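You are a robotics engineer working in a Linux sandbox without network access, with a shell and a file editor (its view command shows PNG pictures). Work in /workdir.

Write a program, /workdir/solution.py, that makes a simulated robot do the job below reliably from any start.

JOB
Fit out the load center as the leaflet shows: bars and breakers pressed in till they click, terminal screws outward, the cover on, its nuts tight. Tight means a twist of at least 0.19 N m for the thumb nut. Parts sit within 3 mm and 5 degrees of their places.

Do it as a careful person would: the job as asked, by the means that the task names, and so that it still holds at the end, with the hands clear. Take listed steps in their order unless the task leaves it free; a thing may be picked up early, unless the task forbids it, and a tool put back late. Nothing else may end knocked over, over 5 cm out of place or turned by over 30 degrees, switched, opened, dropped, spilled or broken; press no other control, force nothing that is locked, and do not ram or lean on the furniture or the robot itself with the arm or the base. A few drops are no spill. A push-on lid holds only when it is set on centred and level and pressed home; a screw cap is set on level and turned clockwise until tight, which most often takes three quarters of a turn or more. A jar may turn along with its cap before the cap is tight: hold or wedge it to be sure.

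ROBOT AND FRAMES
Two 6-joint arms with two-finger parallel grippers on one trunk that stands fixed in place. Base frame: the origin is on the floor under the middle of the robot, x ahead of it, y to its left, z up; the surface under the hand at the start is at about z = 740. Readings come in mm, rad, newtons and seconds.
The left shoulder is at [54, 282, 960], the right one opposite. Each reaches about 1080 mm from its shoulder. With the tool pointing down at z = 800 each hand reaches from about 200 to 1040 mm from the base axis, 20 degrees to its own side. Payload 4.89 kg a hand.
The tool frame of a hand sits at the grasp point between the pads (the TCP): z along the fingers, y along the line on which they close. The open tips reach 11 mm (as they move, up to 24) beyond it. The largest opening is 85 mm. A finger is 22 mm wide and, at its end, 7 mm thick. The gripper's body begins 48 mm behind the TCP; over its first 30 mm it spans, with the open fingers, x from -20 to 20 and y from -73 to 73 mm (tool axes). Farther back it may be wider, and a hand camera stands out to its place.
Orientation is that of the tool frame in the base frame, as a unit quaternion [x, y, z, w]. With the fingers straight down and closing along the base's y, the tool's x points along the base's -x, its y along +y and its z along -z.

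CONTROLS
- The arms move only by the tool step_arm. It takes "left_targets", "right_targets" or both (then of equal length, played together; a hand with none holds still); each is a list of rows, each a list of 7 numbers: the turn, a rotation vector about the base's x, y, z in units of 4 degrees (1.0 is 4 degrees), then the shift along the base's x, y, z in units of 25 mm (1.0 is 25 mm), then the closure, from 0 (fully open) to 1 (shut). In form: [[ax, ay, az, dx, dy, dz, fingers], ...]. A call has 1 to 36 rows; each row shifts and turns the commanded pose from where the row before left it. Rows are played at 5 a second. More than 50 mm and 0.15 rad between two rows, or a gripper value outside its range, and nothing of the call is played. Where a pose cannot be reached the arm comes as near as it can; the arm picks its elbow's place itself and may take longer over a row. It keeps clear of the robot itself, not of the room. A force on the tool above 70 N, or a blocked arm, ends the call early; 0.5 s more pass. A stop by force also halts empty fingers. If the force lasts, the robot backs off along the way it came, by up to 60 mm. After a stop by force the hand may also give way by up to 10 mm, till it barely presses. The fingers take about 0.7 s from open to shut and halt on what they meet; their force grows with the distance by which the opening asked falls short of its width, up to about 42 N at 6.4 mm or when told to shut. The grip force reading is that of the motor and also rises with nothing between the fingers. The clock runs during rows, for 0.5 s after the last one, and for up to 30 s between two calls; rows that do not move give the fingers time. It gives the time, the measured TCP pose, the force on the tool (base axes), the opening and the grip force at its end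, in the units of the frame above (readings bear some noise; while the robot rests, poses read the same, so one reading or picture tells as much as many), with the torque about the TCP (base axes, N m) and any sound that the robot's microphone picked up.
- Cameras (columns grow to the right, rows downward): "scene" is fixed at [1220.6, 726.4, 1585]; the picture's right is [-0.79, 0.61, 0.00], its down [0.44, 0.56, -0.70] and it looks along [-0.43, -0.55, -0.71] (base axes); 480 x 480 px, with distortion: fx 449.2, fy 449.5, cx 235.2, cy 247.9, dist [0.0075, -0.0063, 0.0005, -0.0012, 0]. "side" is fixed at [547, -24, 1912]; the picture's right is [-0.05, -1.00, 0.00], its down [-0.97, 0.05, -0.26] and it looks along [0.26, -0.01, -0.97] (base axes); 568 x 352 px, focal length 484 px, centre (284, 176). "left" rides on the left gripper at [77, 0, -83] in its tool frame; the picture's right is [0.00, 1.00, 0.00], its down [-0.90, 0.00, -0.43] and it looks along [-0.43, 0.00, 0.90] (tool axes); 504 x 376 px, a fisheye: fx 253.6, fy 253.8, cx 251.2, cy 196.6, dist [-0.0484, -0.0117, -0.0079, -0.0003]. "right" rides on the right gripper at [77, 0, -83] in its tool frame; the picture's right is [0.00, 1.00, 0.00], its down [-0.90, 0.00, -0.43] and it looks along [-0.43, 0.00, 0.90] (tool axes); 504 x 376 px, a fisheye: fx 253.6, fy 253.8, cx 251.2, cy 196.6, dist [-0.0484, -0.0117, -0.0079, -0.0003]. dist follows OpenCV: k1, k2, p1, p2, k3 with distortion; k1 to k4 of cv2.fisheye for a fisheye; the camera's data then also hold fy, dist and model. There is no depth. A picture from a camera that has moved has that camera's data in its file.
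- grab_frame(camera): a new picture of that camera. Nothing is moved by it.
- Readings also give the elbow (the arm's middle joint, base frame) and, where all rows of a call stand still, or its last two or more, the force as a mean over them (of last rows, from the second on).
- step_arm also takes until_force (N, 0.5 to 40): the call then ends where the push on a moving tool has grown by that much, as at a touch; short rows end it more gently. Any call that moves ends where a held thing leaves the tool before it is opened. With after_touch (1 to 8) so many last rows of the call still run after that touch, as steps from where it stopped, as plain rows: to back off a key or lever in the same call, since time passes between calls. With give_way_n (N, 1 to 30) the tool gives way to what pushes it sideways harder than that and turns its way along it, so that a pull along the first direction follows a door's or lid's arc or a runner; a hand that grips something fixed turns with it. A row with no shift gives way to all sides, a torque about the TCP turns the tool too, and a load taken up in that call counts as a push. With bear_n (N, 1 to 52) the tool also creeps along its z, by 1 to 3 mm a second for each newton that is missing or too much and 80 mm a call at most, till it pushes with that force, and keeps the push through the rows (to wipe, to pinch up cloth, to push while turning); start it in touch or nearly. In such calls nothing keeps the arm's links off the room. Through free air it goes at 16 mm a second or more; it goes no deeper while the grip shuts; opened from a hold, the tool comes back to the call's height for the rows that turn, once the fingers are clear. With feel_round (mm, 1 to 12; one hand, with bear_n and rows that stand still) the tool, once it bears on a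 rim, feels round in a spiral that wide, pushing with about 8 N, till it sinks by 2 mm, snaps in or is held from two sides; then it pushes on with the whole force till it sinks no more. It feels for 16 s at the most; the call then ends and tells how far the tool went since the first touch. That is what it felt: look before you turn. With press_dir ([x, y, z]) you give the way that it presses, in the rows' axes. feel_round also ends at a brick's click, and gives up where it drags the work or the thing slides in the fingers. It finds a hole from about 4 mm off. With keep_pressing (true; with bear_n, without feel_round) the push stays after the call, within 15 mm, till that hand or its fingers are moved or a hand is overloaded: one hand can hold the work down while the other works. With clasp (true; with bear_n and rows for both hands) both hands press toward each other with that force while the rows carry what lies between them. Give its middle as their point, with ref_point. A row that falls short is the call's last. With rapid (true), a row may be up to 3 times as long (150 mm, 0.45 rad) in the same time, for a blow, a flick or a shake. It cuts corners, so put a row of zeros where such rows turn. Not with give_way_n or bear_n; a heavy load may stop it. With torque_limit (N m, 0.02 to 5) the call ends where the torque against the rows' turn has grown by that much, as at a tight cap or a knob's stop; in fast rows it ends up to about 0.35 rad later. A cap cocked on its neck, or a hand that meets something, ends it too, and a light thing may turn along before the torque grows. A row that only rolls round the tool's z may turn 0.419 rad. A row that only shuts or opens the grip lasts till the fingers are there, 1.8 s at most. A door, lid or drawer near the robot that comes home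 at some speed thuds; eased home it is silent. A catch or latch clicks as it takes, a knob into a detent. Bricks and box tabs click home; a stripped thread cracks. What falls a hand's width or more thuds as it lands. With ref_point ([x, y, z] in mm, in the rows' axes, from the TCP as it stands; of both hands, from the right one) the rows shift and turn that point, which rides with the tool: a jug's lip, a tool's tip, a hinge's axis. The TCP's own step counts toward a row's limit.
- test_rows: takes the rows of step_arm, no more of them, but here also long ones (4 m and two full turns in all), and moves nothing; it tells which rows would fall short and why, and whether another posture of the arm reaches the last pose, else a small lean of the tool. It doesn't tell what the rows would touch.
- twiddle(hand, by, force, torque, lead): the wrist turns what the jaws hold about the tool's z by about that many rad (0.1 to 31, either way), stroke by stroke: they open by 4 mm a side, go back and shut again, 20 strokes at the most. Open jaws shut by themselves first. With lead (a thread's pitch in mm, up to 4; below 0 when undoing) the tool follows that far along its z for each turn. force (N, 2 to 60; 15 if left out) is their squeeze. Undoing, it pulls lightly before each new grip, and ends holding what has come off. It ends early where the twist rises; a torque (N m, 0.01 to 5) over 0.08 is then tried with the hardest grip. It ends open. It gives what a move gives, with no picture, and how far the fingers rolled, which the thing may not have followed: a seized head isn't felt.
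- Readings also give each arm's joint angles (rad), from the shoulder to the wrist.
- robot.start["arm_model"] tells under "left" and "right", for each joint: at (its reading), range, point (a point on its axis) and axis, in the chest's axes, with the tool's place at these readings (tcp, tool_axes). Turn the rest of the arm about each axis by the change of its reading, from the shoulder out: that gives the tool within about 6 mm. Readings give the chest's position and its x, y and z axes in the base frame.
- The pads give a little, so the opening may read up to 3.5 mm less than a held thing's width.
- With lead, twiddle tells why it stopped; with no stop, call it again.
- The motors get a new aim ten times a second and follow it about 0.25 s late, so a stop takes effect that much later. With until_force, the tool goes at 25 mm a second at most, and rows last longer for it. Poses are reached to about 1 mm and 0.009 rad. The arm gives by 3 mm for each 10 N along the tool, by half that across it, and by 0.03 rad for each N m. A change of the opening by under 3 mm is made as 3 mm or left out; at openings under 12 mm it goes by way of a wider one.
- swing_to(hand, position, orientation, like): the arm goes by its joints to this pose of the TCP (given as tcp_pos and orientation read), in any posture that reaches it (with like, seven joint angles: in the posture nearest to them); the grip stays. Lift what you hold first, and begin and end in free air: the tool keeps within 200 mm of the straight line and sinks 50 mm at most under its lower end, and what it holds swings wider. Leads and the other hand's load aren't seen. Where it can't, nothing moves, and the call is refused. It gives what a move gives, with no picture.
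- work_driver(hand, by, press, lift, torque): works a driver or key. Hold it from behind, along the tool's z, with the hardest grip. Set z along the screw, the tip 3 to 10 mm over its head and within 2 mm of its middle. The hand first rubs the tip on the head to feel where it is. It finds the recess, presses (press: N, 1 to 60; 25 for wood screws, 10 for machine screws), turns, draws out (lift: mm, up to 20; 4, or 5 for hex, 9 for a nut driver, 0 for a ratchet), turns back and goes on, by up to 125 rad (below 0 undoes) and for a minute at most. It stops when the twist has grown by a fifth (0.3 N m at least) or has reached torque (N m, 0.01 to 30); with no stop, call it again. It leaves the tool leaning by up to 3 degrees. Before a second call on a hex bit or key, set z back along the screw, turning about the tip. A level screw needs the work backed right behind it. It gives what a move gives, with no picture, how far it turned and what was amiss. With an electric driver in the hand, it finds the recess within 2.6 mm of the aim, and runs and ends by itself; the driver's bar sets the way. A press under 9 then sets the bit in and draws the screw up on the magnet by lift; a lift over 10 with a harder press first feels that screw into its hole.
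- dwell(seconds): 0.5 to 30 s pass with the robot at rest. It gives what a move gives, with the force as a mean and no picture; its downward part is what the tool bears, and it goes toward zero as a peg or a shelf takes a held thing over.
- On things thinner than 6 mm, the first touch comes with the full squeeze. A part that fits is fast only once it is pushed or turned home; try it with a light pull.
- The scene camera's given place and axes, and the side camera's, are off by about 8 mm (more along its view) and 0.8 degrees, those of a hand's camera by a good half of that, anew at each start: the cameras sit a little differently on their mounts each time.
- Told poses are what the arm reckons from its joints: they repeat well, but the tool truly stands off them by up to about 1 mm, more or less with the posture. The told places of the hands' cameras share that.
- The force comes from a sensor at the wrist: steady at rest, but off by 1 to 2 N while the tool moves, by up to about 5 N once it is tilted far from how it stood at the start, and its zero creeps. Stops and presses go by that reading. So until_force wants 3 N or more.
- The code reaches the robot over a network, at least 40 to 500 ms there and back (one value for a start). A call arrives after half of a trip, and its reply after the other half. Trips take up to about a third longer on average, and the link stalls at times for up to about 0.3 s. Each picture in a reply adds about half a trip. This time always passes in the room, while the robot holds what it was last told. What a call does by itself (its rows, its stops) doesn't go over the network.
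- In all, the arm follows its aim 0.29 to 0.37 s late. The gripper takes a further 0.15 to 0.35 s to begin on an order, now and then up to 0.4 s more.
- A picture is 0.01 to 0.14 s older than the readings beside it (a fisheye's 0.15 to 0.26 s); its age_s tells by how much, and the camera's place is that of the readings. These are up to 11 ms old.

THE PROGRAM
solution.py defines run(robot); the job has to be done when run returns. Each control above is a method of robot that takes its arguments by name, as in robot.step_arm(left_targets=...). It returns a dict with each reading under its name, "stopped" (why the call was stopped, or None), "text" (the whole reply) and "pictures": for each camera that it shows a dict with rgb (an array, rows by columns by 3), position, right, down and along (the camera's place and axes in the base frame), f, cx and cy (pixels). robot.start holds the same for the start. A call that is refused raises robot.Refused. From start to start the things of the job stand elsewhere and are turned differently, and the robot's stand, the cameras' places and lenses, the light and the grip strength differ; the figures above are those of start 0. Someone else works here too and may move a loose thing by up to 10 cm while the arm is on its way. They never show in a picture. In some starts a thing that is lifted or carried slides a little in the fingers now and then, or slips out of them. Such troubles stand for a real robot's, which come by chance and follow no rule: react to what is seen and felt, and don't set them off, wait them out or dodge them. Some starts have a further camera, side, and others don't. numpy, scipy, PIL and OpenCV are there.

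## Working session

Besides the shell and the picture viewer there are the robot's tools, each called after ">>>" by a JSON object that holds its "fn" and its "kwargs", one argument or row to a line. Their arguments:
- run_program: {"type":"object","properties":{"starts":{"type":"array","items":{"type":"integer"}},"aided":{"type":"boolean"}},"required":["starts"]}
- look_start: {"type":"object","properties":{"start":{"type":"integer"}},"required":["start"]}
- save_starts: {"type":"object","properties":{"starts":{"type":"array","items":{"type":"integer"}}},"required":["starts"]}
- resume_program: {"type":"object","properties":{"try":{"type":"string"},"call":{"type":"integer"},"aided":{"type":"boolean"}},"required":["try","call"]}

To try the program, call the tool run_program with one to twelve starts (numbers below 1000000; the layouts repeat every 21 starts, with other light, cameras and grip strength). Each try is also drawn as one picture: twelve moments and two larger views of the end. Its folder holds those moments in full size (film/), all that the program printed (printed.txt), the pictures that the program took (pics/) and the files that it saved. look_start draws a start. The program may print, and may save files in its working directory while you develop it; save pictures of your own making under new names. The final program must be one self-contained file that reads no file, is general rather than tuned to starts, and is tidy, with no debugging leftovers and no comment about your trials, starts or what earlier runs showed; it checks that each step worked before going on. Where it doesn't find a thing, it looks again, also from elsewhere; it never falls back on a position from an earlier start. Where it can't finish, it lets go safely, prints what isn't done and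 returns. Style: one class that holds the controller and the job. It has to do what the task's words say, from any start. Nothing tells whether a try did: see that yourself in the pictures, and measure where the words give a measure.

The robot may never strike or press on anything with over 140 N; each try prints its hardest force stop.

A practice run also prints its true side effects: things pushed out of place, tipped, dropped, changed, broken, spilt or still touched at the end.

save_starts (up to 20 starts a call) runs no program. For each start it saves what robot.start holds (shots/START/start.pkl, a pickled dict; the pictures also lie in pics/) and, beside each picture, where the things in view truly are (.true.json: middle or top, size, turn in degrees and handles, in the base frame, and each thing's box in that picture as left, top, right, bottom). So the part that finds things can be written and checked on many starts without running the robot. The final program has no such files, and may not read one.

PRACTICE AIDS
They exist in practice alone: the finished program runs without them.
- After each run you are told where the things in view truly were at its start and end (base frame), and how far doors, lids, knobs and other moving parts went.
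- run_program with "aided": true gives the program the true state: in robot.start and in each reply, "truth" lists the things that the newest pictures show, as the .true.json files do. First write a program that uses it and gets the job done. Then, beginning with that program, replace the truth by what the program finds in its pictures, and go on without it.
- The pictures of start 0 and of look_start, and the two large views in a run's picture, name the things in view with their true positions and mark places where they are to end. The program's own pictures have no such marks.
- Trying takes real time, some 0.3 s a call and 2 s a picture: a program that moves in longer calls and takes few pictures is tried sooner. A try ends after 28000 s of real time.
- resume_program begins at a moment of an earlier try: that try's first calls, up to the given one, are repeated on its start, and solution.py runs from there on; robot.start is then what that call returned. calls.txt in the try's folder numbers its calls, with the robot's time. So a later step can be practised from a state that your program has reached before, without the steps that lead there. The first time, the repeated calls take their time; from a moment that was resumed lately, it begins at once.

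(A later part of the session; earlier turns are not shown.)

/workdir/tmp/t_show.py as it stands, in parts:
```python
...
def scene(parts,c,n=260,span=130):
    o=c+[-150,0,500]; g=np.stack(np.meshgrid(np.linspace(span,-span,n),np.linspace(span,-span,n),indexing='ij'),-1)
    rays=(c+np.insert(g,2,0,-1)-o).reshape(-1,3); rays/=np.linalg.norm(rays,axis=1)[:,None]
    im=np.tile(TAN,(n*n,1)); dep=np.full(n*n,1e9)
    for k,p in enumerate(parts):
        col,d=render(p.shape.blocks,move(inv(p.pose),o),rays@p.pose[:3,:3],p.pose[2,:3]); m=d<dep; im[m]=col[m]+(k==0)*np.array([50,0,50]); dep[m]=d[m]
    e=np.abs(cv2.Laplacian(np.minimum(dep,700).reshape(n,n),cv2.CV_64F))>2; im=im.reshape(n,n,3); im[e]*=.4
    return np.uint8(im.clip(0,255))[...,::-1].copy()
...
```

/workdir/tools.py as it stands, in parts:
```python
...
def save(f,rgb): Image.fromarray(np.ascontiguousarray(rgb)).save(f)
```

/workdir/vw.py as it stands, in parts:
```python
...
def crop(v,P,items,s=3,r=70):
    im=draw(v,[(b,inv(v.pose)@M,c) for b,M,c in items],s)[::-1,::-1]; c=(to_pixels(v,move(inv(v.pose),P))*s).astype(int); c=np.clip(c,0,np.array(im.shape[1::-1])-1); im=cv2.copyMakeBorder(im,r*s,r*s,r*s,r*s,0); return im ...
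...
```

```bash
cd /workdir && grep -n -A14 'fit t545' runs/017_start3/log.txt | cut -c1-220; grep -n -A16 'set_down t944' runs/017_start3/log.txt | cut -c1-220;  grep -A40 'set_down t944' runs/017_start3/log.txt | grep check | cut -c1-200
cat > solution.py <<'E'
import numpy as np
def run(robot):
    s = robot.start
    print({k: s[k] for k in ('left_tcp_pos', 'right_tcp_pos')})
    for cam in ('left', 'right', 'scene'):
        r = robot.grab_frame(camera=cam)
        tr = r.get('truth'); tr = tr['things'] if isinstance(tr, dict) else tr
        print(cam, [(t['name'], t['centre'], t['yaw'], t['tilt']) for t in tr or [] if t['name'] in ('ground bar', 'main breaker')])
E
sed -n 225,232p runs/017_start3/calls.txt | cut -c1-150
```

```text
324:fit t545 call 213 <ground bar [   0.  -142.3   41.6    0. ] q=0.00>
325- choose t545 call 213
326- => choose <left <ground bar [975.5 445.8 751.   91.4] q=0.96> direct=True cost=40 w=12 roll=-25 [966.7 451.1 773.9  88.1  24.8 -14.9]>
327- pick t545 call 213
328-  check t545 call 213
329-   . 214 step l n16 u [958.8 442.2 874.   88.    8.4   1.4] F [0.5 0.  0.5] op 28.4 
330-   . 215 step l n1 u [958.8 442.2 874.   88.    8.4   1.4] F [0.2 0.1 0.4] op 28.4 
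331-   . 216 look 42
332-  => check <ground bar [975.5 446.1 751.   91.6] q=0.96>
333-  . 217 step l n6 u [924.  450.2 865.6  88.3  25.1 -14.7] F [0.7 0.5 0.7] op 28.4 
334-  . 218 step l n1 u [924.  450.2 866.   88.4  24.9 -14.7] F [0.8 0.5 0.8] op 28.4 
335-  . 219 step l n21 u6 [966.1 452.1 775.3  88.2  24.9 -14.7] F [0.4 0.5 1.1] op 28.1 
336-  . 220 step l n1 u [965.8 452.2 777.7  88.2  25.2 -14.6] F [-0.4  0.   5.3] op 11.9 
337-  . 221 step l n2 u [965.6 452.  798.6  88.3  24.9 -14.7] F [ 0.7  0.4 -0.2] op 11.9 
338- => pick True
625: set_down t944 call 505
626-  free_spot t944 call 505
627-  => free_spot [ 593.9 -123.3  774.3  -30.   -13.     7.5]
628-  . 506 step l n30 u [ 594.6 -123.7  798.5  -30.   -12.9    7.5] F [ 0.2 -0.7 -0.8] op 11.9 
629-  . 507 step l n3 u6 [ 594.3 -123.7  786.7  -30.   -12.9    7.6] F [ 0.  -0.5 -0.5] op 11.9 
630-  . 508 step l n15 u3 [ 594.5 -123.5  770.2  -30.   -12.9    7.5] F [ 0.6 -0.4  0.5] op 11.9 TOUCH
631-  let_go t957 call 508
632-   . 509 step l n1 u [ 594.5 -123.5  770.3  -30.   -12.9    7.5] F [ 0.3 -0.4  0.5] op 11.9 
633-   . 510 step l n1 u [ 594.5 -123.5  770.3  -30.   -12.9    7.5] F [ 0.3 -0.6  0.3] op 28.4 
634-   . 511 step l n6 u [ 594.3 -123.5  858.4  -30.   -12.9    7.5] F [ 0.3 -0.3 -0.2] op 28.4 
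635- => set_down True
636- choose t962 call 511
637- => choose <right <ground bar [ 590.2 -120.2  751.   -30. ] q=1.00> direct=True cost=35 w=12 roll=25 [ 590.6 -130.4  773.9  -26.7   -1.2   28.9]>
638- pick t962 call 511
639-  check t962 call 511
640-   . 512 step l n17 u [499.2 520.1 969.9   0.1  -0.2  -0. ] F [ 0.5 -1.2  0.3] op 28.4 
641-   . 513 step r n12 u [ 588.6 -120.1  874.2  -26.7   -0.2   -0.3] F [ 2.  -0.7 -0.9] op 27.7 
  check t962 call 511
  => check <ground bar [ 586.7 -119.5  751.   -29.8] q=0.92>
225 582.9 s step_arm
226 584.1 s step_arm
227 586.1 s step_arm
228 588.8 s step_arm
229 590.0 s step_arm
230 591.2 s step_arm
231 592.5 s step_arm
232 593.7 s step_arm
```

>>> {"fn": "resume_program", "kwargs": {
  "try": "017_start3",
  "call": 227,
  "aided": true
}}

```text
start 3: the program ran to its end; ended at 588 s after 3 calls; force stops 0; side effects: lc ground is still touched; picture: runs/018_start3/film.png
truly, at the start (base frame, mm): panel cover middle [772.0, 421.0, 759.0], turned -90.0 degrees; double breaker middle [1022.0, -218.0, 773.0], turned -54.0 degrees; branch breaker middle [845.0, -304.0, 773.0], turned -97.0 degrees; branch breaker middle [624.0, -261.0, 773.0], turned -75.0 degrees; branch breaker middle [866.0, -424.0, 773.0], turned -81.0 degrees; branch breaker middle [729.0, -217.0, 773.0], turned -86.0 degrees; branch breaker middle [698.0, -425.0, 773.0], turned -55.0 degrees; branch breaker middle [893.0, -223.0, 773.0], turned -110.0 degrees; double breaker middle [1021.0, -398.0, 773.0], turned -82.0 degrees; branch breaker middle [745.0, -317.0, 773.0], turned -79.0 degrees; branch breaker middle [843.0, -363.0, 773.0], turned -108.0 degrees; main breaker middle [1029.0, -316.0, 773.0], turned -90.0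 degrees; neutral bar middle [949.0, 254.0, 750.0], turned -14.0 degrees; ground bar middle [975.0, 446.0, 750.0], turned 2.0 degrees; thumb nut middle [1011.0, 142.0, 747.0], turned -117.0 degrees; thumb nut middle [1012.0, 226.0, 747.0], turned -100.0 degrees
truly, at the end (base frame, mm): panel cover middle [772.0, 421.0, 759.0], turned -90.0 degrees; double breaker middle [1022.0, -218.0, 773.0], turned -54.0 degrees; branch breaker middle [845.0, -304.0, 773.0], turned -97.0 degrees; branch breaker middle [624.0, -261.0, 773.0], turned -75.0 degrees; branch breaker middle [866.0, -424.0, 773.0], turned -81.0 degrees; branch breaker middle [729.0, -217.0, 773.0], turned -86.0 degrees; branch breaker middle [698.0, -425.0, 773.0], turned -55.0 degrees; branch breaker middle [893.0, -223.0, 773.0], turned -110.0 degrees; double breaker middle [1021.0, -398.0, 773.0], turned -82.0 degrees; branch breaker middle [745.0, -317.0, 773.0], turned -79.0 degrees; branch breaker middle [843.0, -363.0, 773.0], turned -108.0 degrees; main breaker middle [1029.0, -316.0, 773.0], turned -90.0 degrees; neutral bar middle [820.0, -106.0, 781.0], turned -90.0 degrees; ground bar middle [822.0, -142.0, 795.0], turned 90.0 degrees; thumb nut middle [1011.0, 142.0, 747.0], turned -117.0 degrees; thumb nut middle [1012.0, 226.0, 747.0], turned -100.0 degrees
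{'left_tcp_pos': [814.4, -142.4, 824.6], 'right_tcp_pos': [498.9, -520.1, 971.4]}
left [('main breaker', [1029.0, -316.0, 773.0], -90.0, 0), ('ground bar', [822.0, -142.0, 794.0], 90.0, 1)]
right [('main breaker', [1029.0, -316.0, 773.0], -90.0, 0), ('ground bar', [822.0, -142.0, 795.0], 90.0, 1)]
scene [('main breaker', [1029.0, -316.0, 773.0], -90.0, 0), ('ground bar', [822.0, -142.0, 795.0], 90.0, 1)]
```

```bash
cd /workdir && for r in runs/01[4-7]_start*; do echo $r; grep -B1 'heard: snap' $r/log.txt | grep -v '^--' | sed -E 's/.*\[([^]]*)\] F \[([^]]*)\].*op ([0-9.]+).*/\1 \2 \3/' | awk '{printf "%s%.0f@%.0f", (NR%2? " ":"/"), $9, $3} END {print ""}' | cut -c1-400; done;  grep '^ *\. ' runs/017_start3/log.txt | awk '$2>=519 && $2<=535' | cut -c1-150
```

```text
runs/014_start1
 15@807/18@806 27@806/28@804 27@822/31@822 7@827/5@822 6@827/2@821 4@830/-1@824 8@830/4@823 3@829/-0@824 24@825/28@824 24@824/28@824 20@822/24@821 13@824/16@824 10@824/14@824
runs/015_start4

runs/016_start1
 11@804/14@803 6@829/4@823 6@827/3@822 22@822/26@822 6@828/2@821 14@823/17@822
runs/016_start7
 23@804/26@802 16@826/20@825 18@829/22@828 23@823/26@822 24@823/28@822 15@823/17@822 24@823/27@822 22@823/26@822 14@823/17@822 14@823/18@822 22@823/30@822 14@823/19@822
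runs/017_start2
 6@806/4@802 26@804/26@802 14@809/17@809 25@827/27@826 23@824/26@823 19@829/22@828 20@823/24@822 18@823/21@822 19@829/23@828 24@823/25@822 25@824/27@822 22@823/26@822 20@823/26@822
runs/017_start3
 20@806/23@804 11@808/15@808 14@823/18@822 26@823/30@822 14@824/19@824 23@824/26@823 23@823/27@822 18@824/21@822 20@823/24@822 13@823/16@822 21@823/24@822 13@823/18@822 18@823/22@822
  . 519 step r n1 u [ 566.2 -166.3  864.5  -26.5   -1.5   28.6] F [ 2.1 -1.8 -1.1] op 27.7 
  . 520 step r n21 u6 [ 587.2 -128.7  774.9  -26.5   -1.5   28.6] F [ 1.7 -2.  -0.2] op 27.7 
  . 521 step r n1 u [ 587.1 -129.1  776.   -26.5   -1.7   29.1] F [ 1.6 -2.6  1.6] op 11.9 
  . 522 step r n2 u [ 586.9 -128.8  797.5  -26.5   -1.7   29. ] F [ 2.6 -2.6 -1.8] op 11.9 
  . 523 step r n12 u [ 824.4 -140.4  842.3   -0.1  -15.1   -0.2] F [ 1.7 -1.6 -2.2] op 11.9 
  . 524 step r n1 u [ 824.5 -140.5  842.3   -0.1  -15.1   -0.2] F [ 1.3 -1.4 -1.8] op 11.9 
  . 525 step r n1 u [ 824.5 -140.5  842.3   -0.1  -15.1   -0.2] F [ 1.6 -1.3 -2.4] op 11.9 
  . 526 step r n1 u [ 825.1 -142.2  841.1   -0.1  -15.2    0.2] F [ 1.4 -0.7 -1.8] op 11.9 
  . 527 step r n5 u5 [ 825.2 -142.4  825.2   -0.1  -15.2    0.4] F [ 1.2 -0.2 -1.9] op 11.9 
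  . 528 step r n14 u4 [ 824.9 -142.7  810.8    0.   -15.2    0.2] F [ 1.4 -1.3 -2.8] op 11.9 TOUCH
  . 529 step r n1 u [ 825.2 -143.   808.8   -0.1  -15.2    0.2] F [ 1.5 -1.2  0.4] op 11.9 
  . 530 step r n1 u [ 825.1 -142.9  808.7    0.   -15.2    0.1] F [ 1.5 -2.6  4.9] op 11.9 
  . 531 step r n1 u [ 825.4 -143.   808.5    0.   -15.3    0.2] F [-0.5 -1.6 11.1] op 11.9 
  . 532 step r n1 u [ 824.9 -142.3  807.5   -0.2  -15.4    0. ] F [-1.9 -3.4 15.2] op 11.9  heard: snap
  . 533 step r n1 u [ 824.8 -142.3  807.5   -0.2  -15.3    0.1] F [ 2.4 -0.9  1.6] op 11.9 
  . 534 step r n1 u [ 824.8 -142.6  806.3   -0.2  -15.3    0.1] F [ 1.7 -0.9 -0.9] op 18.2 
  . 535 step r n4 u [ 825.3 -142.5  859.7   -0.2  -15.3    0.1] F [ 1.7 -0.5 -2.7] op 18.2 
```

```bash
cd /workdir && ls runs/018_start3/pics; python3 - <<'E'
from PIL import Image
import glob
fs=sorted(glob.glob('runs/018_start3/pics/*left.png'))
im=Image.open(fs[-1]).rotate(180); im.resize((1260,940),Image.LANCZOS).save('tmp/m1.png')
E
```

```text
270_left.json
270_left.png
271_right.json
271_right.png
272_scene.json
272_scene.png
```

View /workdir/tmp/m1.png

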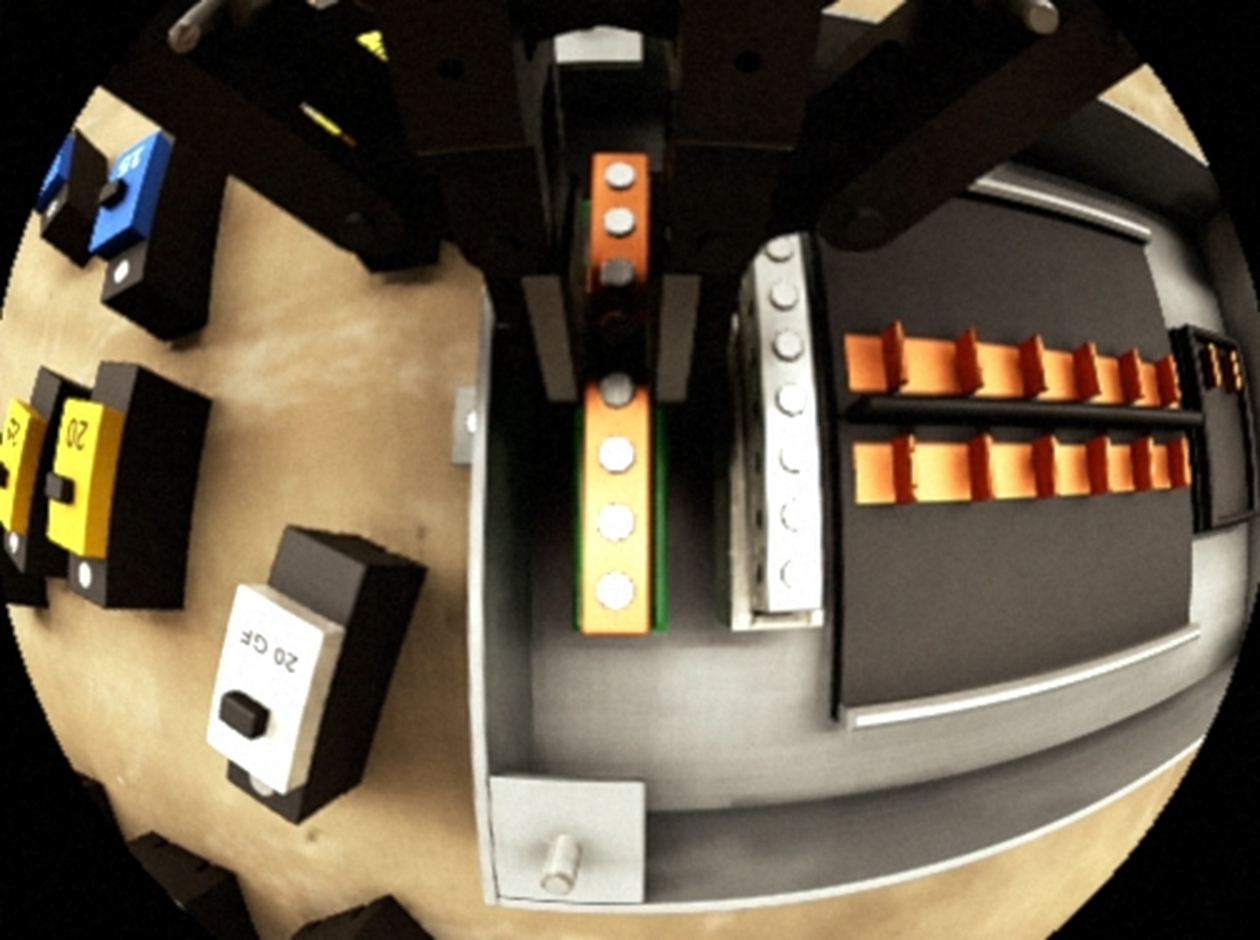

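```bash
cd /workdir && cat vw.py; grep -l measure_hold -r . --include=*.py | head; for r in runs/014_start1 runs/016_start7 runs/017_start2; do echo $r; grep -m2 -B9 'heard: snap' $r/log.txt | cut -c1-110; done
```

```text
"""vw.py run_dir n n n ... : montage of the program's views (with the held model drawn)"""
import sys,pickle; from core import *
from tools import montage
KINDS={k.name:k for k in (NEUTRAL,GROUND,MAIN,DOUBLE,B15,B20,TANDEM,COVER,NUT)}
def load(d):
    D=pickle.load(open(d+'/views.pkl','rb')); return D
def fitter(D,done=0):
    f=Fitter.__new__(Fitter); f.robot=SimpleNamespace(start={'chest position':[0,0,960]}); f.loose=[]; f.phantoms=[]; f.misses=[]; f.todo=list(LEAFLET)[done:]; f.grips={}; f.held=None; f.memories=[]; f.jaws=dict.fromkeys(SIDES,OPEN)
    f.box=thing(BOX,D['box'] if 'offset' in D else D['box']['left']); f.ground=f.box.pose[2,3]; f.camera=D['camera']; return f
def view(D,n):
    d=D['views'][n]; v=SimpleNamespace(**d); v.raw=d.get('raw',d.get('rgb')); v.rgb=balance(v.raw); v.cam=D['camera'][v.hand]; v.tool=v.tool if 'offset' in D else frame((D['box']['left']-D['box'][v.hand])[:3,3])@v.tool; v.pose=v.tool@v.cam; v.free=free_pixels(v,v.cam,v.w); v.behind=np.tile(np.float32([*TAN,1e4]),(*v.free.shape,1)); return v
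def remember(f,run):
    D=load(run); V=[view(D,n) for n in range(16,28)]; c='tmp/loose_%s.pkl'%run.split('/')[-1]
    import os
    if not os.path.exists(c):
        g=fitter(D); g.note([p for v in V for p in g.spot(v,v.pose[:3,3]+[60,0,0],240)]); pickle.dump([(p.shape.name,p.pose,p.quality,p.alike) for p in g.loose],open(c,'wb'))
    f.loose=[thing(KINDS[n],p,q,a) for n,p,q,a in pickle.load(open(c,'rb'))]
    f.memories=[with_backdrop(v,f.loose+[f.box],f.ground) for v in V+[view(D,n) for n in [*range(2,8),*range(10,16)]]]
def show(p): return '%s %s x%s up%s q %.2f a %.2f e %.2f'%(p.shape.name,centre(p).round(1),p.pose[:3,0].round(2).tolist(),p.pose[2,:3].round(2).tolist(),p.quality,p.alike,getattr(p,'explains',0))
def crop(v,P,items,s=3,r=70):
    im=draw(v,[(b,inv(v.pose)@M,c) for b,M,c in items],s)[::-1,::-1]; c=(to_pixels(v,move(inv(v.pose),P))*s).astype(int); c=np.clip(c,0,np.array(im.shape[1::-1])-1); im=cv2.copyMakeBorder(im,r*s,r*s,r*s,r*s,0); return im[c[1]:c[1]+2*r*s,c[0]:c[0]+2*r*s][::-1,::-1].copy()
def draw(v,items=(),s=1.):
    im=cv2.resize(v.raw,None,fx=s,fy=s,interpolation=cv2.INTER_CUBIC)
    for blocks,M,col in items:
        P=outline(blocks,1.5)[0]; o=inv(M)[:3,3]; L=np.linalg.norm(P-o,axis=1); ok=cast(blocks,o,(P-o)/L[:,None])[0]>L-.3
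        for p in ((to_pixels(v,move(M,P[ok]))+.5)*s).astype(int):
            if 0<=p[0]<im.shape[1] and 0<=p[1]<im.shape[0]: im[p[1],p[0]]=col
    return im[::-1,::-1,::-1].copy()
_mem={}
def state(run,D,h):
    """the fitter as it stood at hunt h"""
    H=D['hunts'][h]; f=fitter(D)
    if run not in _mem:
        c='/workdir/tmp/loose_%s.pkl'%run.split('/')[-1]; V=[view(D,n) for n in range(16,28)]
        import os
        if not os.path.exists(c):
            g=fitter(D); g.note([p for v in V for p in g.spot(v,v.pose[:3,3]+[60,0,0],240)]); pickle.dump([(p.shape.name,p.pose,p.quality,p.alike) for p in g.loose],open(c,'wb'))
        L=[thing(KINDS[n],p,q,a) for n,p,q,a in pickle.load(open(c,'rb'))]
        _mem.clear(); _mem[run]=[with_backdrop(v,L+[f.box],f.ground) for v in V+[view(D,n) for n in [*range(2,8),*range(10,16)]]]
    f.memories=_mem[run]; f.todo=list(LEAFLET)[H['done']:]; f.loose=[thing(KINDS[n],p,q,a) for n,p,q,a in H['loose']]
    return f,KINDS[H['shape']],[view(D,n) for n in H['views']],H['args']
def truths(D,h,name):
    key={'main breaker':'main','red breaker':'double'}.get(name,'branch' if 'breaker' in name else name)
    T={}
    for n in D['hunts'][h]['views']:
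        for t in D['views'][n]['truth'] or []:
            if key in t['name']: T[tuple(t['centre'])]=(t['yaw'],t['tilt'])
    return T
if __name__=='__main__':
    D=load(sys.argv[1]); ns=[int(x) for x in sys.argv[2:]]; ims=[]
    for n in ns:
        v=view(D,n); ims.append(draw(v,[(KINDS[v.held[0]].blocks,inv(v.cam)@v.held[1],(0,255,255))] if v.held else ()))
    montage(ims,'tmp/m1.png',min(3,len(ns)),labels=ns)
./src/c_dev.py
./src_v4/c_dev.py
./src_v1/b_job.py
./src_v1/c_dev.py
./runs/012_start2/solution.py
./runs/014_start1/solution.py
./runs/013_start4/solution.py
./runs/011_start1/solution.py
./runs/009_start1/solution.py
./runs/012_start4/solution.py
runs/014_start1
  . 130 step r n11 u5 [ 821.5 -106.4  824.     0.3    0.2    0.3] F [-0.1 -0.5  0.4] op 11.9 
  . 131 step r n13 u4 [ 821.8 -106.   810.7    0.3    0.2    0.3] F [-1.4 -0.4  0.6] op 11.9 TOUCH
  push t295 call 131 16 808.7731070798687
   . 132 step r n1 u [ 821.6 -106.   810.5    0.3    0.5    0.3] F [-2.5 -1.1  3.6] op 11.9 
   . 133 step r n1 u [ 820.9 -106.2  807.3    0.5   -0.     0.3] F [-3.7 -1.   4.4] op 11.9 
 => lower True
 push t297 call 133 55
  . 134 step r n1 u [ 820.8 -106.1  807.2    0.3    0.3    0.3] F [-3.2 -0.6  9.1] op 11.9 
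  . 135 step r n1 u [ 820.8 -106.1  807.     0.3    0.3    0.3] F [-4.7 -1.4 14.6] op 11.9 
  . 136 step r n1 u [ 820.1 -106.1  806.2    0.5    0.3    0.3] F [-2.5 -1.  18.1] op 11.9  heard: snap
--
  push t386 call 172 16 808.7731070798687
   . 173 step r n1 u [ 821.1 -142.4  806.7    0.2   -0.     0.2] F [-0.6 -0.5  0.7] op 11.9 
 => lower True
 push t387 call 173 55
  . 174 step r n1 u [ 821.1 -142.3  806.7    0.2    0.1    0.2] F [-1.5 -1.   6.3] op 11.9 
  . 175 step r n1 u [ 821.2 -142.2  806.6    0.2    0.1    0.2] F [-3.2 -1.1 12.1] op 11.9 
  . 176 step r n1 u [ 821.2 -142.1  806.5    0.2    0.1    0.2] F [-4.8 -1.5 17.3] op 11.9 
  . 177 step r n1 u [ 821.  -142.2  806.5    0.2    0.3    0.2] F [-3.2 -1.  22. ] op 11.9 
  . 178 step r n1 u [ 821.2 -142.2  806.2    0.2    0.5    0.2] F [-3.7 -1.7 27.1] op 11.9 
  . 179 step r n1 u [ 820.6 -142.1  804.1    0.2    0.8    0.2] F [-3.  -2.5 28.5] op 11.9  heard: snap
runs/016_start7
  . 110 step l n16 u [ 816.7 -107.2  865.3   -0.1    4.9   -0.1] F [ 0.2  0.  -0.5] op 12.0 
  . 111 step l n1 u [ 817.  -107.   865.3   -0.     4.9   -0.1] F [ 0.1  0.2 -0.8] op 12.0 
  . 112 step l n11 u5 [ 817.2 -107.   823.    -0.     4.9   -0.1] F [ 0.2  0.2 -0.8] op 12.0 
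  . 113 step l n14 u4 [ 817.5 -107.1  804.1   -0.     4.9   -0.1] F [0.4 0.2 0.7] op 12.0 TOUCH
  . 114 step l n1 u [ 817.6 -107.1  804.1    0.     5.    -0.2] F [-0.5  0.6  4.7] op 12.0 
  . 115 step l n1 u [ 817.6 -107.3  804.    -0.     5.2   -0.1] F [-0.2  2.2  9.9] op 12.0 
  . 116 step l n1 u [ 817.6 -107.3  803.9    0.     5.3   -0.1] F [-1.4  3.2 14.8] op 12.0 
  . 117 step l n1 u [ 817.8 -107.1  803.9    0.     5.4   -0.3] F [-2.4  1.3 20.2] op 12.0 
  . 118 step l n1 u [ 817.7 -107.   803.8   -0.     5.6   -0.3] F [-1.   1.8 23. ] op 12.0 
  . 119 step l n1 u [ 817.8 -106.5  801.7   -0.     5.5    0. ] F [-4.2  5.1 26.4] op 12.0  heard: snap
--
 click_in t1522 call 688
  . 689 step r n19 u [819.  115.8 903.   89.8  -0.3  15.4] F [-0.4 -0.2 -2.6] op 43.9 
  . 690 step r n1 u [819.  115.8 903.   89.8  -0.3  15.4] F [-0.4  0.  -2.7] op 43.9 
  . 691 step r n15 u5 [819.  115.6 844.5  89.8  -0.3  15.4] F [ 0.1  0.  -3.2] op 43.9 
  . 692 step r n14 u4 [819.4 116.2 825.9  89.8  -0.2  15.4] F [-0.1  0.2 -2.2] op 43.9 TOUCH
  . 693 step r n1 u [819.6 116.3 825.7  89.8  -0.1  15.4] F [-0.7  0.3  2.3] op 43.9 
  . 694 step r n1 u [819.4 116.2 825.6  89.8   0.   15.4] F [-0.7 -0.1  7.1] op 43.9 
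  . 695 step r n1 u [819.7 116.2 825.5  89.8   0.   15.6] F [-0.6 -0.6 11.4] op 43.9 
  . 696 step r n1 u [819.7 116.1 825.5  89.8   0.   15.8] F [-1.4 -1.5 16.2] op 43.9 
  . 697 step r n1 u [819.6 116.5 824.6  89.9   0.   15.6] F [-3.2 -0.2 20.2] op 43.9  heard: snap
runs/017_start2
  . 108 step l n1 u [909.2 244.3 772.1  83.1  -0.5  -5.1] F [ 0.1 -0.5  0.4] op 11.9 
  . 109 step l n3 u [909.2 244.5 796.6  83.1  -0.5  -5.1] F [ 0.  -0.2 -1.4] op 11.9 
 => pick True
 click_in t239 call 109
  . 110 step l n36 u [ 836.4  -39.5  864.1 -128.8    3.9   -1.3] F [ 0.6  0.4 -1. ] op 11.9 
  . 111 step l n10 u [ 818.6 -107.7  820.8 -180.     4.8   -0.1] F [0.4 0.  0. ] op 11.9 
  . 112 step l n1 u [ 818.5 -107.6  820.8 -180.     4.8   -0.1] F [0.5 0.1 0. ] op 11.9 
  . 113 step l n12 u4 [ 819.5 -107.6  806.4 -179.9    4.9   -0.1] F [0.  1.  0.3] op 11.9 TOUCH
  . 114 step l n1 u [ 819.4 -107.7  806.4 -179.9    4.9    0. ] F [0.  3.6 6. ] op 11.9 
  . 115 step l n1 u [ 818.9 -106.6  802.1 -180.     5.     0. ] F [0.9 3.5 4.4] op 11.9  heard: snap
--
  . 199 step l n5 u5 [ 815.2 -142.7  823.7    0.1   15.2    0.4] F [ 0.6  0.  -0.2] op 11.9 
  . 200 step l n14 u4 [ 815.6 -142.7  808.4    0.1   15.2    0.2] F [-0.3  0.3  0.9] op 11.9 TOUCH
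  . 201 step l n1 u [ 815.3 -142.8  807.9    0.2   15.6    0.3] F [-1.6  1.4  4.7] op 11.9 
  . 202 step l n1 u [ 814.1 -142.9  805.2    0.1   15.2    0.2] F [-2.2  1.   4.7] op 11.9 
  . 203 step l n1 u [ 814.  -142.9  805.1    0.1   15.4    0.2] F [-1.5  1.2  8.5] op 11.9 
  . 204 step l n1 u [ 813.9 -143.   805.1    0.2   15.5    0.3] F [-2.5  2.1 13.1] op 11.9 
  . 205 step l n1 u [ 813.7 -143.   805.     0.2   15.7    0.1] F [-1.8  2.  17.1] op 11.9 
  . 206 step l n1 u [ 813.6 -143.1  804.9    0.2   15.9    0.1] F [-2.1  2.6 21.9] op 11.9 
  . 207 step l n1 u [ 814.  -143.3  804.3    0.2   16.1    0.1] F [-2.5  3.2 25.8] op 11.9 
  . 208 step l n1 u [ 813.6 -142.7  802.3    0.3   16.1    0. ] F [-1.1  3.8 26.5] op 11.9  heard: snap
```

```bash
cd /workdir && grep -A32 'def measure_hold' runs/014_start1/solution.py | head -60; grep -h 'seen ' runs/014_start1/log.txt runs/013_start4/log.txt runs/012_start*/log.txt | cut -c1-220
```

```text
    def measure_hold(self):
        """See how far the held thing has slid in the fingers: along the tool's x, along its z, and about its y."""
        held = self.held
        view, pivot = self.look(held.hand), nudge(z=tip(held.grip.width) - 6)

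        def placed(v):
            return pivot @ nudge(*v) @ inv(pivot) @ held.pose
        values, matched = fit_edges([(view, held.shape.blocks)], lambda v: [inv(self.camera[held.hand]) @ placed(v)],
                                    np.zeros(6), (3, .3, 4, .3, 4, .3), (12, 6, 3, 2), 2.)
        held.seen = values, matched
        return values[[0, 2, 4]]

    # -------------------------------------------------------------------------------- planning

    def seat_pose(self, hand, place, hold):
        """The pose in its place that the hand reaches best for a thing held so, or None."""
        turns = range(0, 360, 15 if place.shape is NUT else 360 // place.shape.symmetry)
        poses = [self.box[hand].pose @ place.pose @ nudge(rz=turn) for turn in turns]
        pose = min(poses, key=lambda pose: abs(self.posture(hand, pose @ inv(hold)).roll))
        tool = pose @ inv(hold)
        return pose if self.reaches(hand, tool, raised(tool, self.skyline() - pose[2, 3])) else None

    def ways_to_take(self, shape):
        """The grips for a shape, each with the cost of putting it down from there."""
        if shape.name not in self.grips:
            ways = [(way, stances(shape, inv(way.tool))) for way in grips(shape)]
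            self.grips[shape.name] = [(way, downs[0][0]) for way, downs in ways if downs]
        return self.grips[shape.name]

    def plan(self, part, place):
        """The best hand and grip for a part: one that can fit it, else one that can stand it up or bring it nearer."""
        upright, options = part.pose[2, 2] > .9986, []
        for way, onward in self.ways_to_take(part.shape):
     seen neutral bar [-0.3  0.3  0.9  0.   1.   0.2] 0.64 [('true-assumed', array([-0.2,  0.3,  2.9]), 'yaw', 0.0, 'tilt', 0)]
     seen ground bar [ 0.2  0.   0.4 -0.   0.7 -0. ] 0.78 [('true-assumed', array([0.9, 0.1, 2.2]), 'yaw', 0.3, 'tilt', 0)]
     seen main breaker [ 0.2  0.2  0.4  0.1  0.2 -0. ] 0.90 [('true-assumed', array([ 0.1,  0.6, -1.1]), 'yaw', -0.5, 'tilt', 0)]
     seen red breaker [-0.1  0.1  0.6  0.1  0.7 -0.2] 0.90 [('true-assumed', array([ 0.2,  0.5, -1. ]), 'yaw', 0.2, 'tilt', 0)]
     seen yellow breaker [-0.5 -0.   1.   0.   1.1 -0.1] 0.69 [('true-assumed', array([ 0.9, -0.7, -1.6]), 'yaw', 0.2, 'tilt', 0)]
     seen blue breaker [-0.5 -0.   1.3  0.   0.1 -0. ] 0.76 [('true-assumed', array([1.2, 0.6, 1.8]), 'yaw', -0.1, 'tilt', 0)]
     seen white breaker [-0.3 -0.   1.4  0.1  1.1 -0.1] 0.75 [('true-assumed', array([ 1.5, -0.3,  0.9]), 'yaw', -0.2, 'tilt', 0)]
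     seen yellow breaker [-0.2  0.1  1.   0.   0.4 -0.1] 0.80 [('true-assumed', array([ 1. , -0.4,  0.2]), 'yaw', -0.4, 'tilt', 0)]
     seen yellow breaker [-0.1  0.   1.3  0.   1.  -0.1] 0.74 [('true-assumed', array([ 1. , -0.1,  0.8]), 'yaw', -0.2, 'tilt', 0)]
     seen blue breaker [-1.1  0.2  1.2 -0.1  0.7 -0. ] 0.67 [('true-assumed', array([0.5, 0.6, 1.7]), 'yaw', -0.2, 'tilt', 0)]
     seen red breaker [ 0.1  0.2  0.5 -0.1  0.1  0.2] 0.64 [('true-assumed', array([ 0.3,  0.1, -1. ]), 'yaw', -0.5, 'tilt', 1)]
     seen white breaker [-0.3  0.2  0.9 -0.2  0.4  0.2] 0.56 [('true-assumed', array([0.7, 0.4, 1.6]), 'yaw', -0.2, 'tilt', 1)]
     seen blue breaker [-1.2 -0.1  0.4 -0.2  0.1  0.2] 0.74 [('true-assumed', array([-0.6, -0.1,  1.1]), 'yaw', -0.6, 'tilt', 0)]
     seen cover [-0.1  0.1  1.5 -0.1 -0.1  0.1] 0.90 [('true-assumed', array([-0.4, -1.2, -0.9]), 'yaw', -0.1, 'tilt', 0)]
      seen thumb nut [-1.2  0.   1.8 -0.   2.  -0. ] 0.29 [('true-assumed', array([-0.5,  0.8, -1.2]), 'yaw', -37.9, 'tilt', 0)]
      seen thumb nut [-2.4  0.   3.6 -0.   1.7 -0. ] 0.75 []
      seen thumb nut [-4.6  0.   4.7 -0.   0.4 -0. ] 0.62 []
      seen thumb nut [-4.7 -0.1  6.9  0.   1.  -0. ] 0.25 [('true-assumed', array([-0. , -0.2, -1.1]), 'yaw', -65.8, 'tilt', 0)]
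     seen neutral bar [ 1.3 -0.2 -0.8 -0.   0.5 -0.1] 0.81 [('true-assumed', array([0.7, 0. , 1.2]), 'yaw', -0.1, 'tilt', 0)]
     seen neutral bar [-0.3 -0.1 -1.  -0.  -3.9 -0.1] 0.56 [('true-assumed', array([0.2, 0.3, 0.7]), 'yaw', 0.4, 'tilt', 1)]
     seen ground bar [ 1.1 -0.  -1.  -0.   0.9  0.1] 0.89 [('true-assumed', array([ 2.1, -0. ,  0.7]), 'yaw', -0.5, 'tilt', 0)]
     seen ground bar [ 0.7 -0.1 -0.9 -0.   0.7 -0.1] 0.78 [('true-assumed', array([ 0.8, -0.2, -0. ]), 'yaw', -0.1, 'tilt', 1)]
     seen main breaker [-0.1  0.   1.3  0.2 -0.2  0. ] 0.98 [('true-assumed', array([-0.3,  0.4, -0.2]), 'yaw', 0.0, 'tilt', 0)]
     seen main breaker [-0.6  0.1  1.5  0.   0.9 -0. ] 0.84 [('true-assumed', array([0.4, 0.3, 1. ]), 'yaw', -0.2, 'tilt', 0)]
     seen red breaker [-1.1  0.1  0.5  0.2  1.2 -0.1] 0.74 [('true-assumed', array([-0.3, -0.2, -0.6]), 'yaw', 0.3, 'tilt', 0)]
     seen red breaker [ 0.4  0.1  0.6 -0.   0.1 -0.1] 0.90 [('true-assumed', array([ 1.6,  0.3, -0.4]), 'yaw', -0.2, 'tilt', 0)]
     seen yellow breaker [-2.1  0.   0.9  0.1  0.5 -0.2] 0.87 [('true-assumed', array([-0.2, -0.1, -0.2]), 'yaw', 0.5, 'tilt', 0)]
     seen neutral bar [-0.7  0.1 -0.6  0.  -0.1  0.4] 0.90 [('true-assumed', array([-1.2, -0.3,  1.3]), 'yaw', -0.4, 'tilt', 0)]
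     seen neutral bar [ 0.9 -0.3 -1.3 -0.   1.6 -0.2] 0.64 [('true-assumed', array([0.7, 0.1, 1.2]), 'yaw', -0.3, 'tilt', 0)]
     seen ground bar [ 0.2 -0.  -1.3 -0.   0.5  0.1] 0.86 [('true-assumed', array([-0.2, -0.7, -0.2]), 'yaw', -0.1, 'tilt', 1)]
     seen ground bar [ 1.3 -0.1 -1.8 -0.   1.1 -0.1] 0.73 [('true-assumed', array([0.8, 0. , 1.1]), 'yaw', -0.2, 'tilt', 1)]
     seen main breaker [-0.9  0.1  0.9  0.  -0.1  0. ] 0.75 [('true-assumed', array([-0.7,  0. ,  0.1]), 'yaw', 0.0, 'tilt', 0)]
     seen main breaker [-0.3  0.2  0.5  0.1  0.   0. ] 0.89 [('true-assumed', array([ 0.2,  0.1, -0.2]), 'yaw', -0.2, 'tilt', 0)]
     seen red breaker [-0.2  0.1  0.9  0.1  1.5  0.1] 0.74 [('true-assumed', array([1. , 0.5, 0.2]), 'yaw', -0.2, 'tilt', 0)]
     seen red breaker [-0.5  0.1  0.7  0.1 -0.  -0.1] 0.90 [('true-assumed', array([-0.1, -0.1,  0.3]), 'yaw', -0.0, 'tilt', 0)]
     seen yellow breaker [-1.4 -0.   1.9  0.1  1.7 -0. ] 0.81 [('true-assumed', array([-0.4, -0.7, -0.1]), 'yaw', 0.2, 'tilt', 0)]
     seen yellow breaker [-1.2  0.2  0.3  0.1  0.3 -0.3] 0.87 [('true-assumed', array([0.1, 0.5, 0.5]), 'yaw', 0.1, 'tilt', 0)]
     seen blue breaker [-0.5  0.   0.5  0.   0.1 -0.1] 0.94 [('true-assumed', array([ 0.3, -0.3, -0.1]), 'yaw', -0.2, 'tilt', 0)]
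     seen white breaker [-0.4  0.1  0.2 -0.   0.  -0.1] 0.79 [('true-assumed', array([0. , 0.1, 0.5]), 'yaw', 0.0, 'tilt', 0)]
     seen yellow breaker [-0.1  0.1  0.5 -0.   0.3  0.1] 0.72 [('true-assumed', array([ 1.6, -0.5,  0.2]), 'yaw', -0.4, 'tilt', 1)]
     seen yellow breaker [-0.6 -0.   0.3 -0.1  0.5 -0.1] 0.75 [('true-assumed', array([-0.4,  0.4,  0.7]), 'yaw', -0.4, 'tilt', 0)]
     seen blue breaker [-1.2  0.   0.6  0.1  0.5 -0. ] 0.63 [('true-assumed', array([ 0.4, -0.2, -0.1]), 'yaw', 0.2, 'tilt', 0)]
     seen red breaker [-0.7  0.1  1.4  0.2  1.4 -0.1] 0.90 [('true-assumed', array([ 0.5, -0.5,  0.8]), 'yaw', 0.2, 'tilt', 0)]
     seen red breaker [-0.6  0.2  0.2 -0.   0.3 -0. ] 0.66 [('true-assumed', array([-0.4, -0.5,  0. ]), 'yaw', 0.2, 'tilt', 0)]
     seen neutral bar [ 0.5  0.1 -2.7  0.   1.2 -0.2] 0.89 [('true-assumed', array([-0.5,  0.1,  0.2]), 'yaw', 0.1, 'tilt', 0)]
     seen neutral bar [ 1.5 -0.  -2.1  0.   0.6 -0.3] 0.81 [('true-assumed', array([ 1. , -0.1, -0.3]), 'yaw', -0.4, 'tilt', 0)]
     seen neutral bar [ 0.7 -0.  -1.  -0.   0.7  0.1] 0.46 [('true-assumed', array([ 0.5, -0.4,  0.5]), 'yaw', 0.5, 'tilt', 0)]
     seen ground bar [-0.   0.1 -0.5  0.   0.1 -0.1] 0.93 [('true-assumed', array([ 1.2, -0.3,  0.4]), 'yaw', -0.2, 'tilt', 0)]
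     seen ground bar [ 0.8  0.2 -1.3  0.   1.1 -0.1] 0.87 [('true-assumed', array([0.6, 0.6, 0.7]), 'yaw', -0.2, 'tilt', 1)]
     seen main breaker [-0.7  0.   1.1  0.   0.1 -0. ] 0.74 [('true-assumed', array([ 0.2,  0.1, -0.3]), 'yaw', -0.2, 'tilt', 0)]
     seen main breaker [-0.8 -0.   3.  -0.   0.   0. ] 0.94 [('true-assumed', array([ 0.4, -0.6,  1.9]), 'yaw', 0.0, 'tilt', 0)]
     seen red breaker [-1.   0.   0.7  0.1  0.9 -0.1] 0.81 [('true-assumed', array([ 0.2, -0.4, -0.5]), 'yaw', 0.2, 'tilt', 0)]
     seen red breaker [-0.9 -0.   5.3  0.1 -0.1 -0.2] 0.90 [('true-assumed', array([-0.2, -0.6,  4.1]), 'yaw', -0.1, 'tilt', 0)]
     seen yellow breaker [-0.9 -0.   2.6  0.2  1.5 -0.1] 0.82 [('true-assumed', array([ 0.7,  0.4, -0.3]), 'yaw', 0.4, 'tilt', 0)]
     seen yellow breaker [-0.   0.2  2.2 -0.3 -0.5 -0. ] 0.87 [('true-assumed', array([ 1.1, -0.2,  0.5]), 'yaw', 0.1, 'tilt', 0)]
     seen blue breaker [-1.4 -0.   1.4  0.   0.6  0.1] 0.86 [('true-assumed', array([ 0.3, -0.3, -0.3]), 'yaw', -0.2, 'tilt', 0)]
```

```bash
cd /workdir && ls runs/017_start3/film; ls runs/017_start3/pics | wc -l; grep '^ *\. ' runs/017_start3/log.txt | awk '$2>=672 && $2<=684' | cut -c1-190
```

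```text
00_0s.png
01_50s.png
02_110s.png
03_271s.png
04_433s.png
05_676s.png
06_926s.png
07_1145s.png
08_1411s.png
09_1935s.png
10_2449s.png
11_2976s.png
160
  . 672 step r n1 u [813.9 120.8 843.4  -0.2  15.1   0.1] F [ 1.6 -1.3 -3.3] op 46.5 
  . 673 step r n1 u [813.9 120.8 843.4  -0.2  15.1   0.1] F [ 1.4 -1.4 -3.3] op 46.5 
  . 674 step r n1 u [815.5 120.1 843.6  -0.2  15.1   0.1] F [ 1.6 -2.1 -4.1] op 46.5 
  . 675 step r n4 u5 [816.2 120.2 839.   -0.2  15.1   0.1] F [ 1.7 -1.4 -3. ] op 46.5 TOUCH
  . 676 step r n1 u [816.5 120.4 838.9  -0.1  15.1  -0. ] F [ 1.6 -0.9  1.9] op 46.5 
  . 677 step r n1 u [816.4 120.5 838.8  -0.1  15.4  -0. ] F [ 3.2 -0.8  5.8] op 46.5 
  . 678 step r n1 u [816.8 120.7 838.5  -0.1  15.5  -0.2] F [ 3.7 -0.4 11.1] op 46.5 
  . 679 step r n1 u [817.  121.  838.3  -0.   15.6  -0.3] F [ 3.6 -0.1 15.3] op 46.5 
  . 680 step r n1 u [816.3 120.  843.2  -0.1  14.9  -0. ] F [ 2.3 -1.4 -3.9] op 46.5 
  . 681 step r n13 u [584.9 116.5 818.4  29.9  13.1   7.4] F [ 2.3 -1.9 -0.6] op 42.9 stopped in row 13 (right hand): the held thing left the tool; the commanded pose is now the measured one
   . 682 step r n1 u [585.  116.6 818.5  29.9  13.1   7.3] F [ 2.3 -1.9 -0.9] op 43.2 
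   . 683 step r n1 u [585.  116.6 818.6  29.9  13.1   7.3] F [ 2.5 -1.7 -1.1] op 57.1 
   . 684 step r n3 u [584.7 116.2 857.2  29.9  13.1   7.3] F [ 2.2 -1.8 -1.7] op 57.1 
```

>>> {"fn": "resume_program", "kwargs": {
  "try": "017_start3",
  "call": 544,
  "aided": true
}}

```text
start 3: the program ran to its end; ended at 1041 s after 3 calls; force stops 0; side effects: lc main is still touched; picture: runs/019_start3/film.png
truly, at the start (base frame, mm): panel cover middle [772.0, 421.0, 759.0], turned -90.0 degrees; double breaker middle [1022.0, -218.0, 773.0], turned -54.0 degrees; branch breaker middle [845.0, -304.0, 773.0], turned -97.0 degrees; branch breaker middle [624.0, -261.0, 773.0], turned -75.0 degrees; branch breaker middle [866.0, -424.0, 773.0], turned -81.0 degrees; branch breaker middle [729.0, -217.0, 773.0], turned -86.0 degrees; branch breaker middle [698.0, -425.0, 773.0], turned -55.0 degrees; branch breaker middle [893.0, -223.0, 773.0], turned -110.0 degrees; double breaker middle [1021.0, -398.0, 773.0], turned -82.0 degrees; branch breaker middle [745.0, -317.0, 773.0], turned -79.0 degrees; branch breaker middle [843.0, -363.0, 773.0], turned -108.0 degrees; main breaker middle [1029.0, -316.0, 773.0], turned -90.0 degrees; neutral bar middle [949.0, 254.0, 750.0], turned -14.0 degrees; ground bar middle [975.0, 446.0, 750.0], turned 2.0 degrees; thumb nut middle [1011.0, 142.0, 747.0], turned -117.0 degrees; thumb nut middle [1012.0, 226.0, 747.0], turned -100.0 degrees
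truly, at the end (base frame, mm): panel cover middle [772.0, 421.0, 759.0], turned -90.0 degrees; double breaker middle [1022.0, -218.0, 773.0], turned -54.0 degrees; branch breaker middle [845.0, -304.0, 773.0], turned -97.0 degrees; branch breaker middle [624.0, -261.0, 773.0], turned -75.0 degrees; branch breaker middle [866.0, -424.0, 773.0], turned -81.0 degrees; branch breaker middle [729.0, -217.0, 773.0], turned -86.0 degrees; branch breaker middle [698.0, -425.0, 773.0], turned -55.0 degrees; branch breaker middle [893.0, -223.0, 773.0], turned -110.0 degrees; double breaker middle [1021.0, -398.0, 773.0], turned -82.0 degrees; branch breaker middle [745.0, -317.0, 773.0], turned -79.0 degrees; branch breaker middle [843.0, -363.0, 773.0], turned -108.0 degrees; main breaker middle [820.0, 122.0, 818.0], turned -90.0 degrees; neutral bar middle [820.0, -106.0, 781.0], turned -90.0 degrees; ground bar middle [820.0, -142.0, 781.0], turned -90.0 degrees; thumb nut middle [1011.0, 142.0, 747.0], turned -117.0 degrees; thumb nut middle [1012.0, 226.0, 747.0], turned -100.0 degrees
{'left_tcp_pos': [500.2, 519.6, 969.4], 'right_tcp_pos': [813.5, 122.3, 840.0]}
left [('main breaker', [820.0, 122.0, 818.0], -90.0, 0), ('ground bar', [820.0, -142.0, 781.0], -90.0, 0)]
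right [('main breaker', [820.0, 122.0, 818.0], -90.0, 0), ('ground bar', [820.0, -142.0, 781.0], -90.0, 0)]
scene [('main breaker', [820.0, 122.0, 818.0], -90.0, 0), ('ground bar', [820.0, -142.0, 781.0], -90.0, 0)]
```

```bash
cd /workdir && python3 - <<'E'
from PIL import Image
import glob
a=Image.open(sorted(glob.glob('runs/019_start3/pics/*right.png'))[-1]).rotate(180).resize((1008,752))
b=Image.open(sorted(glob.glob('runs/019_start3/pics/*scene.png'))[-1]).crop((100,130,340,370)).resize((752,752))
m=Image.new('RGB',(1760,752)); m.paste(a,(0,0)); m.paste(b,(1008,0)); m.save('tmp/m1.png')
E
cat runs/019_start3/printed.txt | head -3; head -3 runs/019_start3/calls.txt; sed -n 541,548p runs/017_start3/calls.txt;  sed -n 541,548p runs/019_start3/calls.txt
```

```text
{'left_tcp_pos': [500.2, 519.6, 969.4], 'right_tcp_pos': [813.5, 122.3, 840.0]}
left [('main breaker', [820.0, 122.0, 818.0], -90.0, 0), ('ground bar', [820.0, -142.0, 781.0], -90.0, 0)]
right [('main breaker', [820.0, 122.0, 818.0], -90.0, 0), ('ground bar', [820.0, -142.0, 781.0], -90.0, 0)]
1 3.1 s step_arm
2 6.6 s step_arm
3 7.8 s step_arm
541 1029.1 s step_arm
542 1031.8 s step_arm
543 1033.5 s step_arm
544 1039.1 s step_arm
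545 1040.3 s step_arm
546 1041.6 s step_arm
547 1042.8 s step_arm
548 1044.1 s step_arm
541 1029.1 s step_arm
542 1031.8 s step_arm
543 1033.5 s step_arm
544 1039.1 s step_arm
545 1039.5 s grab_frame
546 1040.1 s grab_frame
547 1040.7 s grab_frame
```

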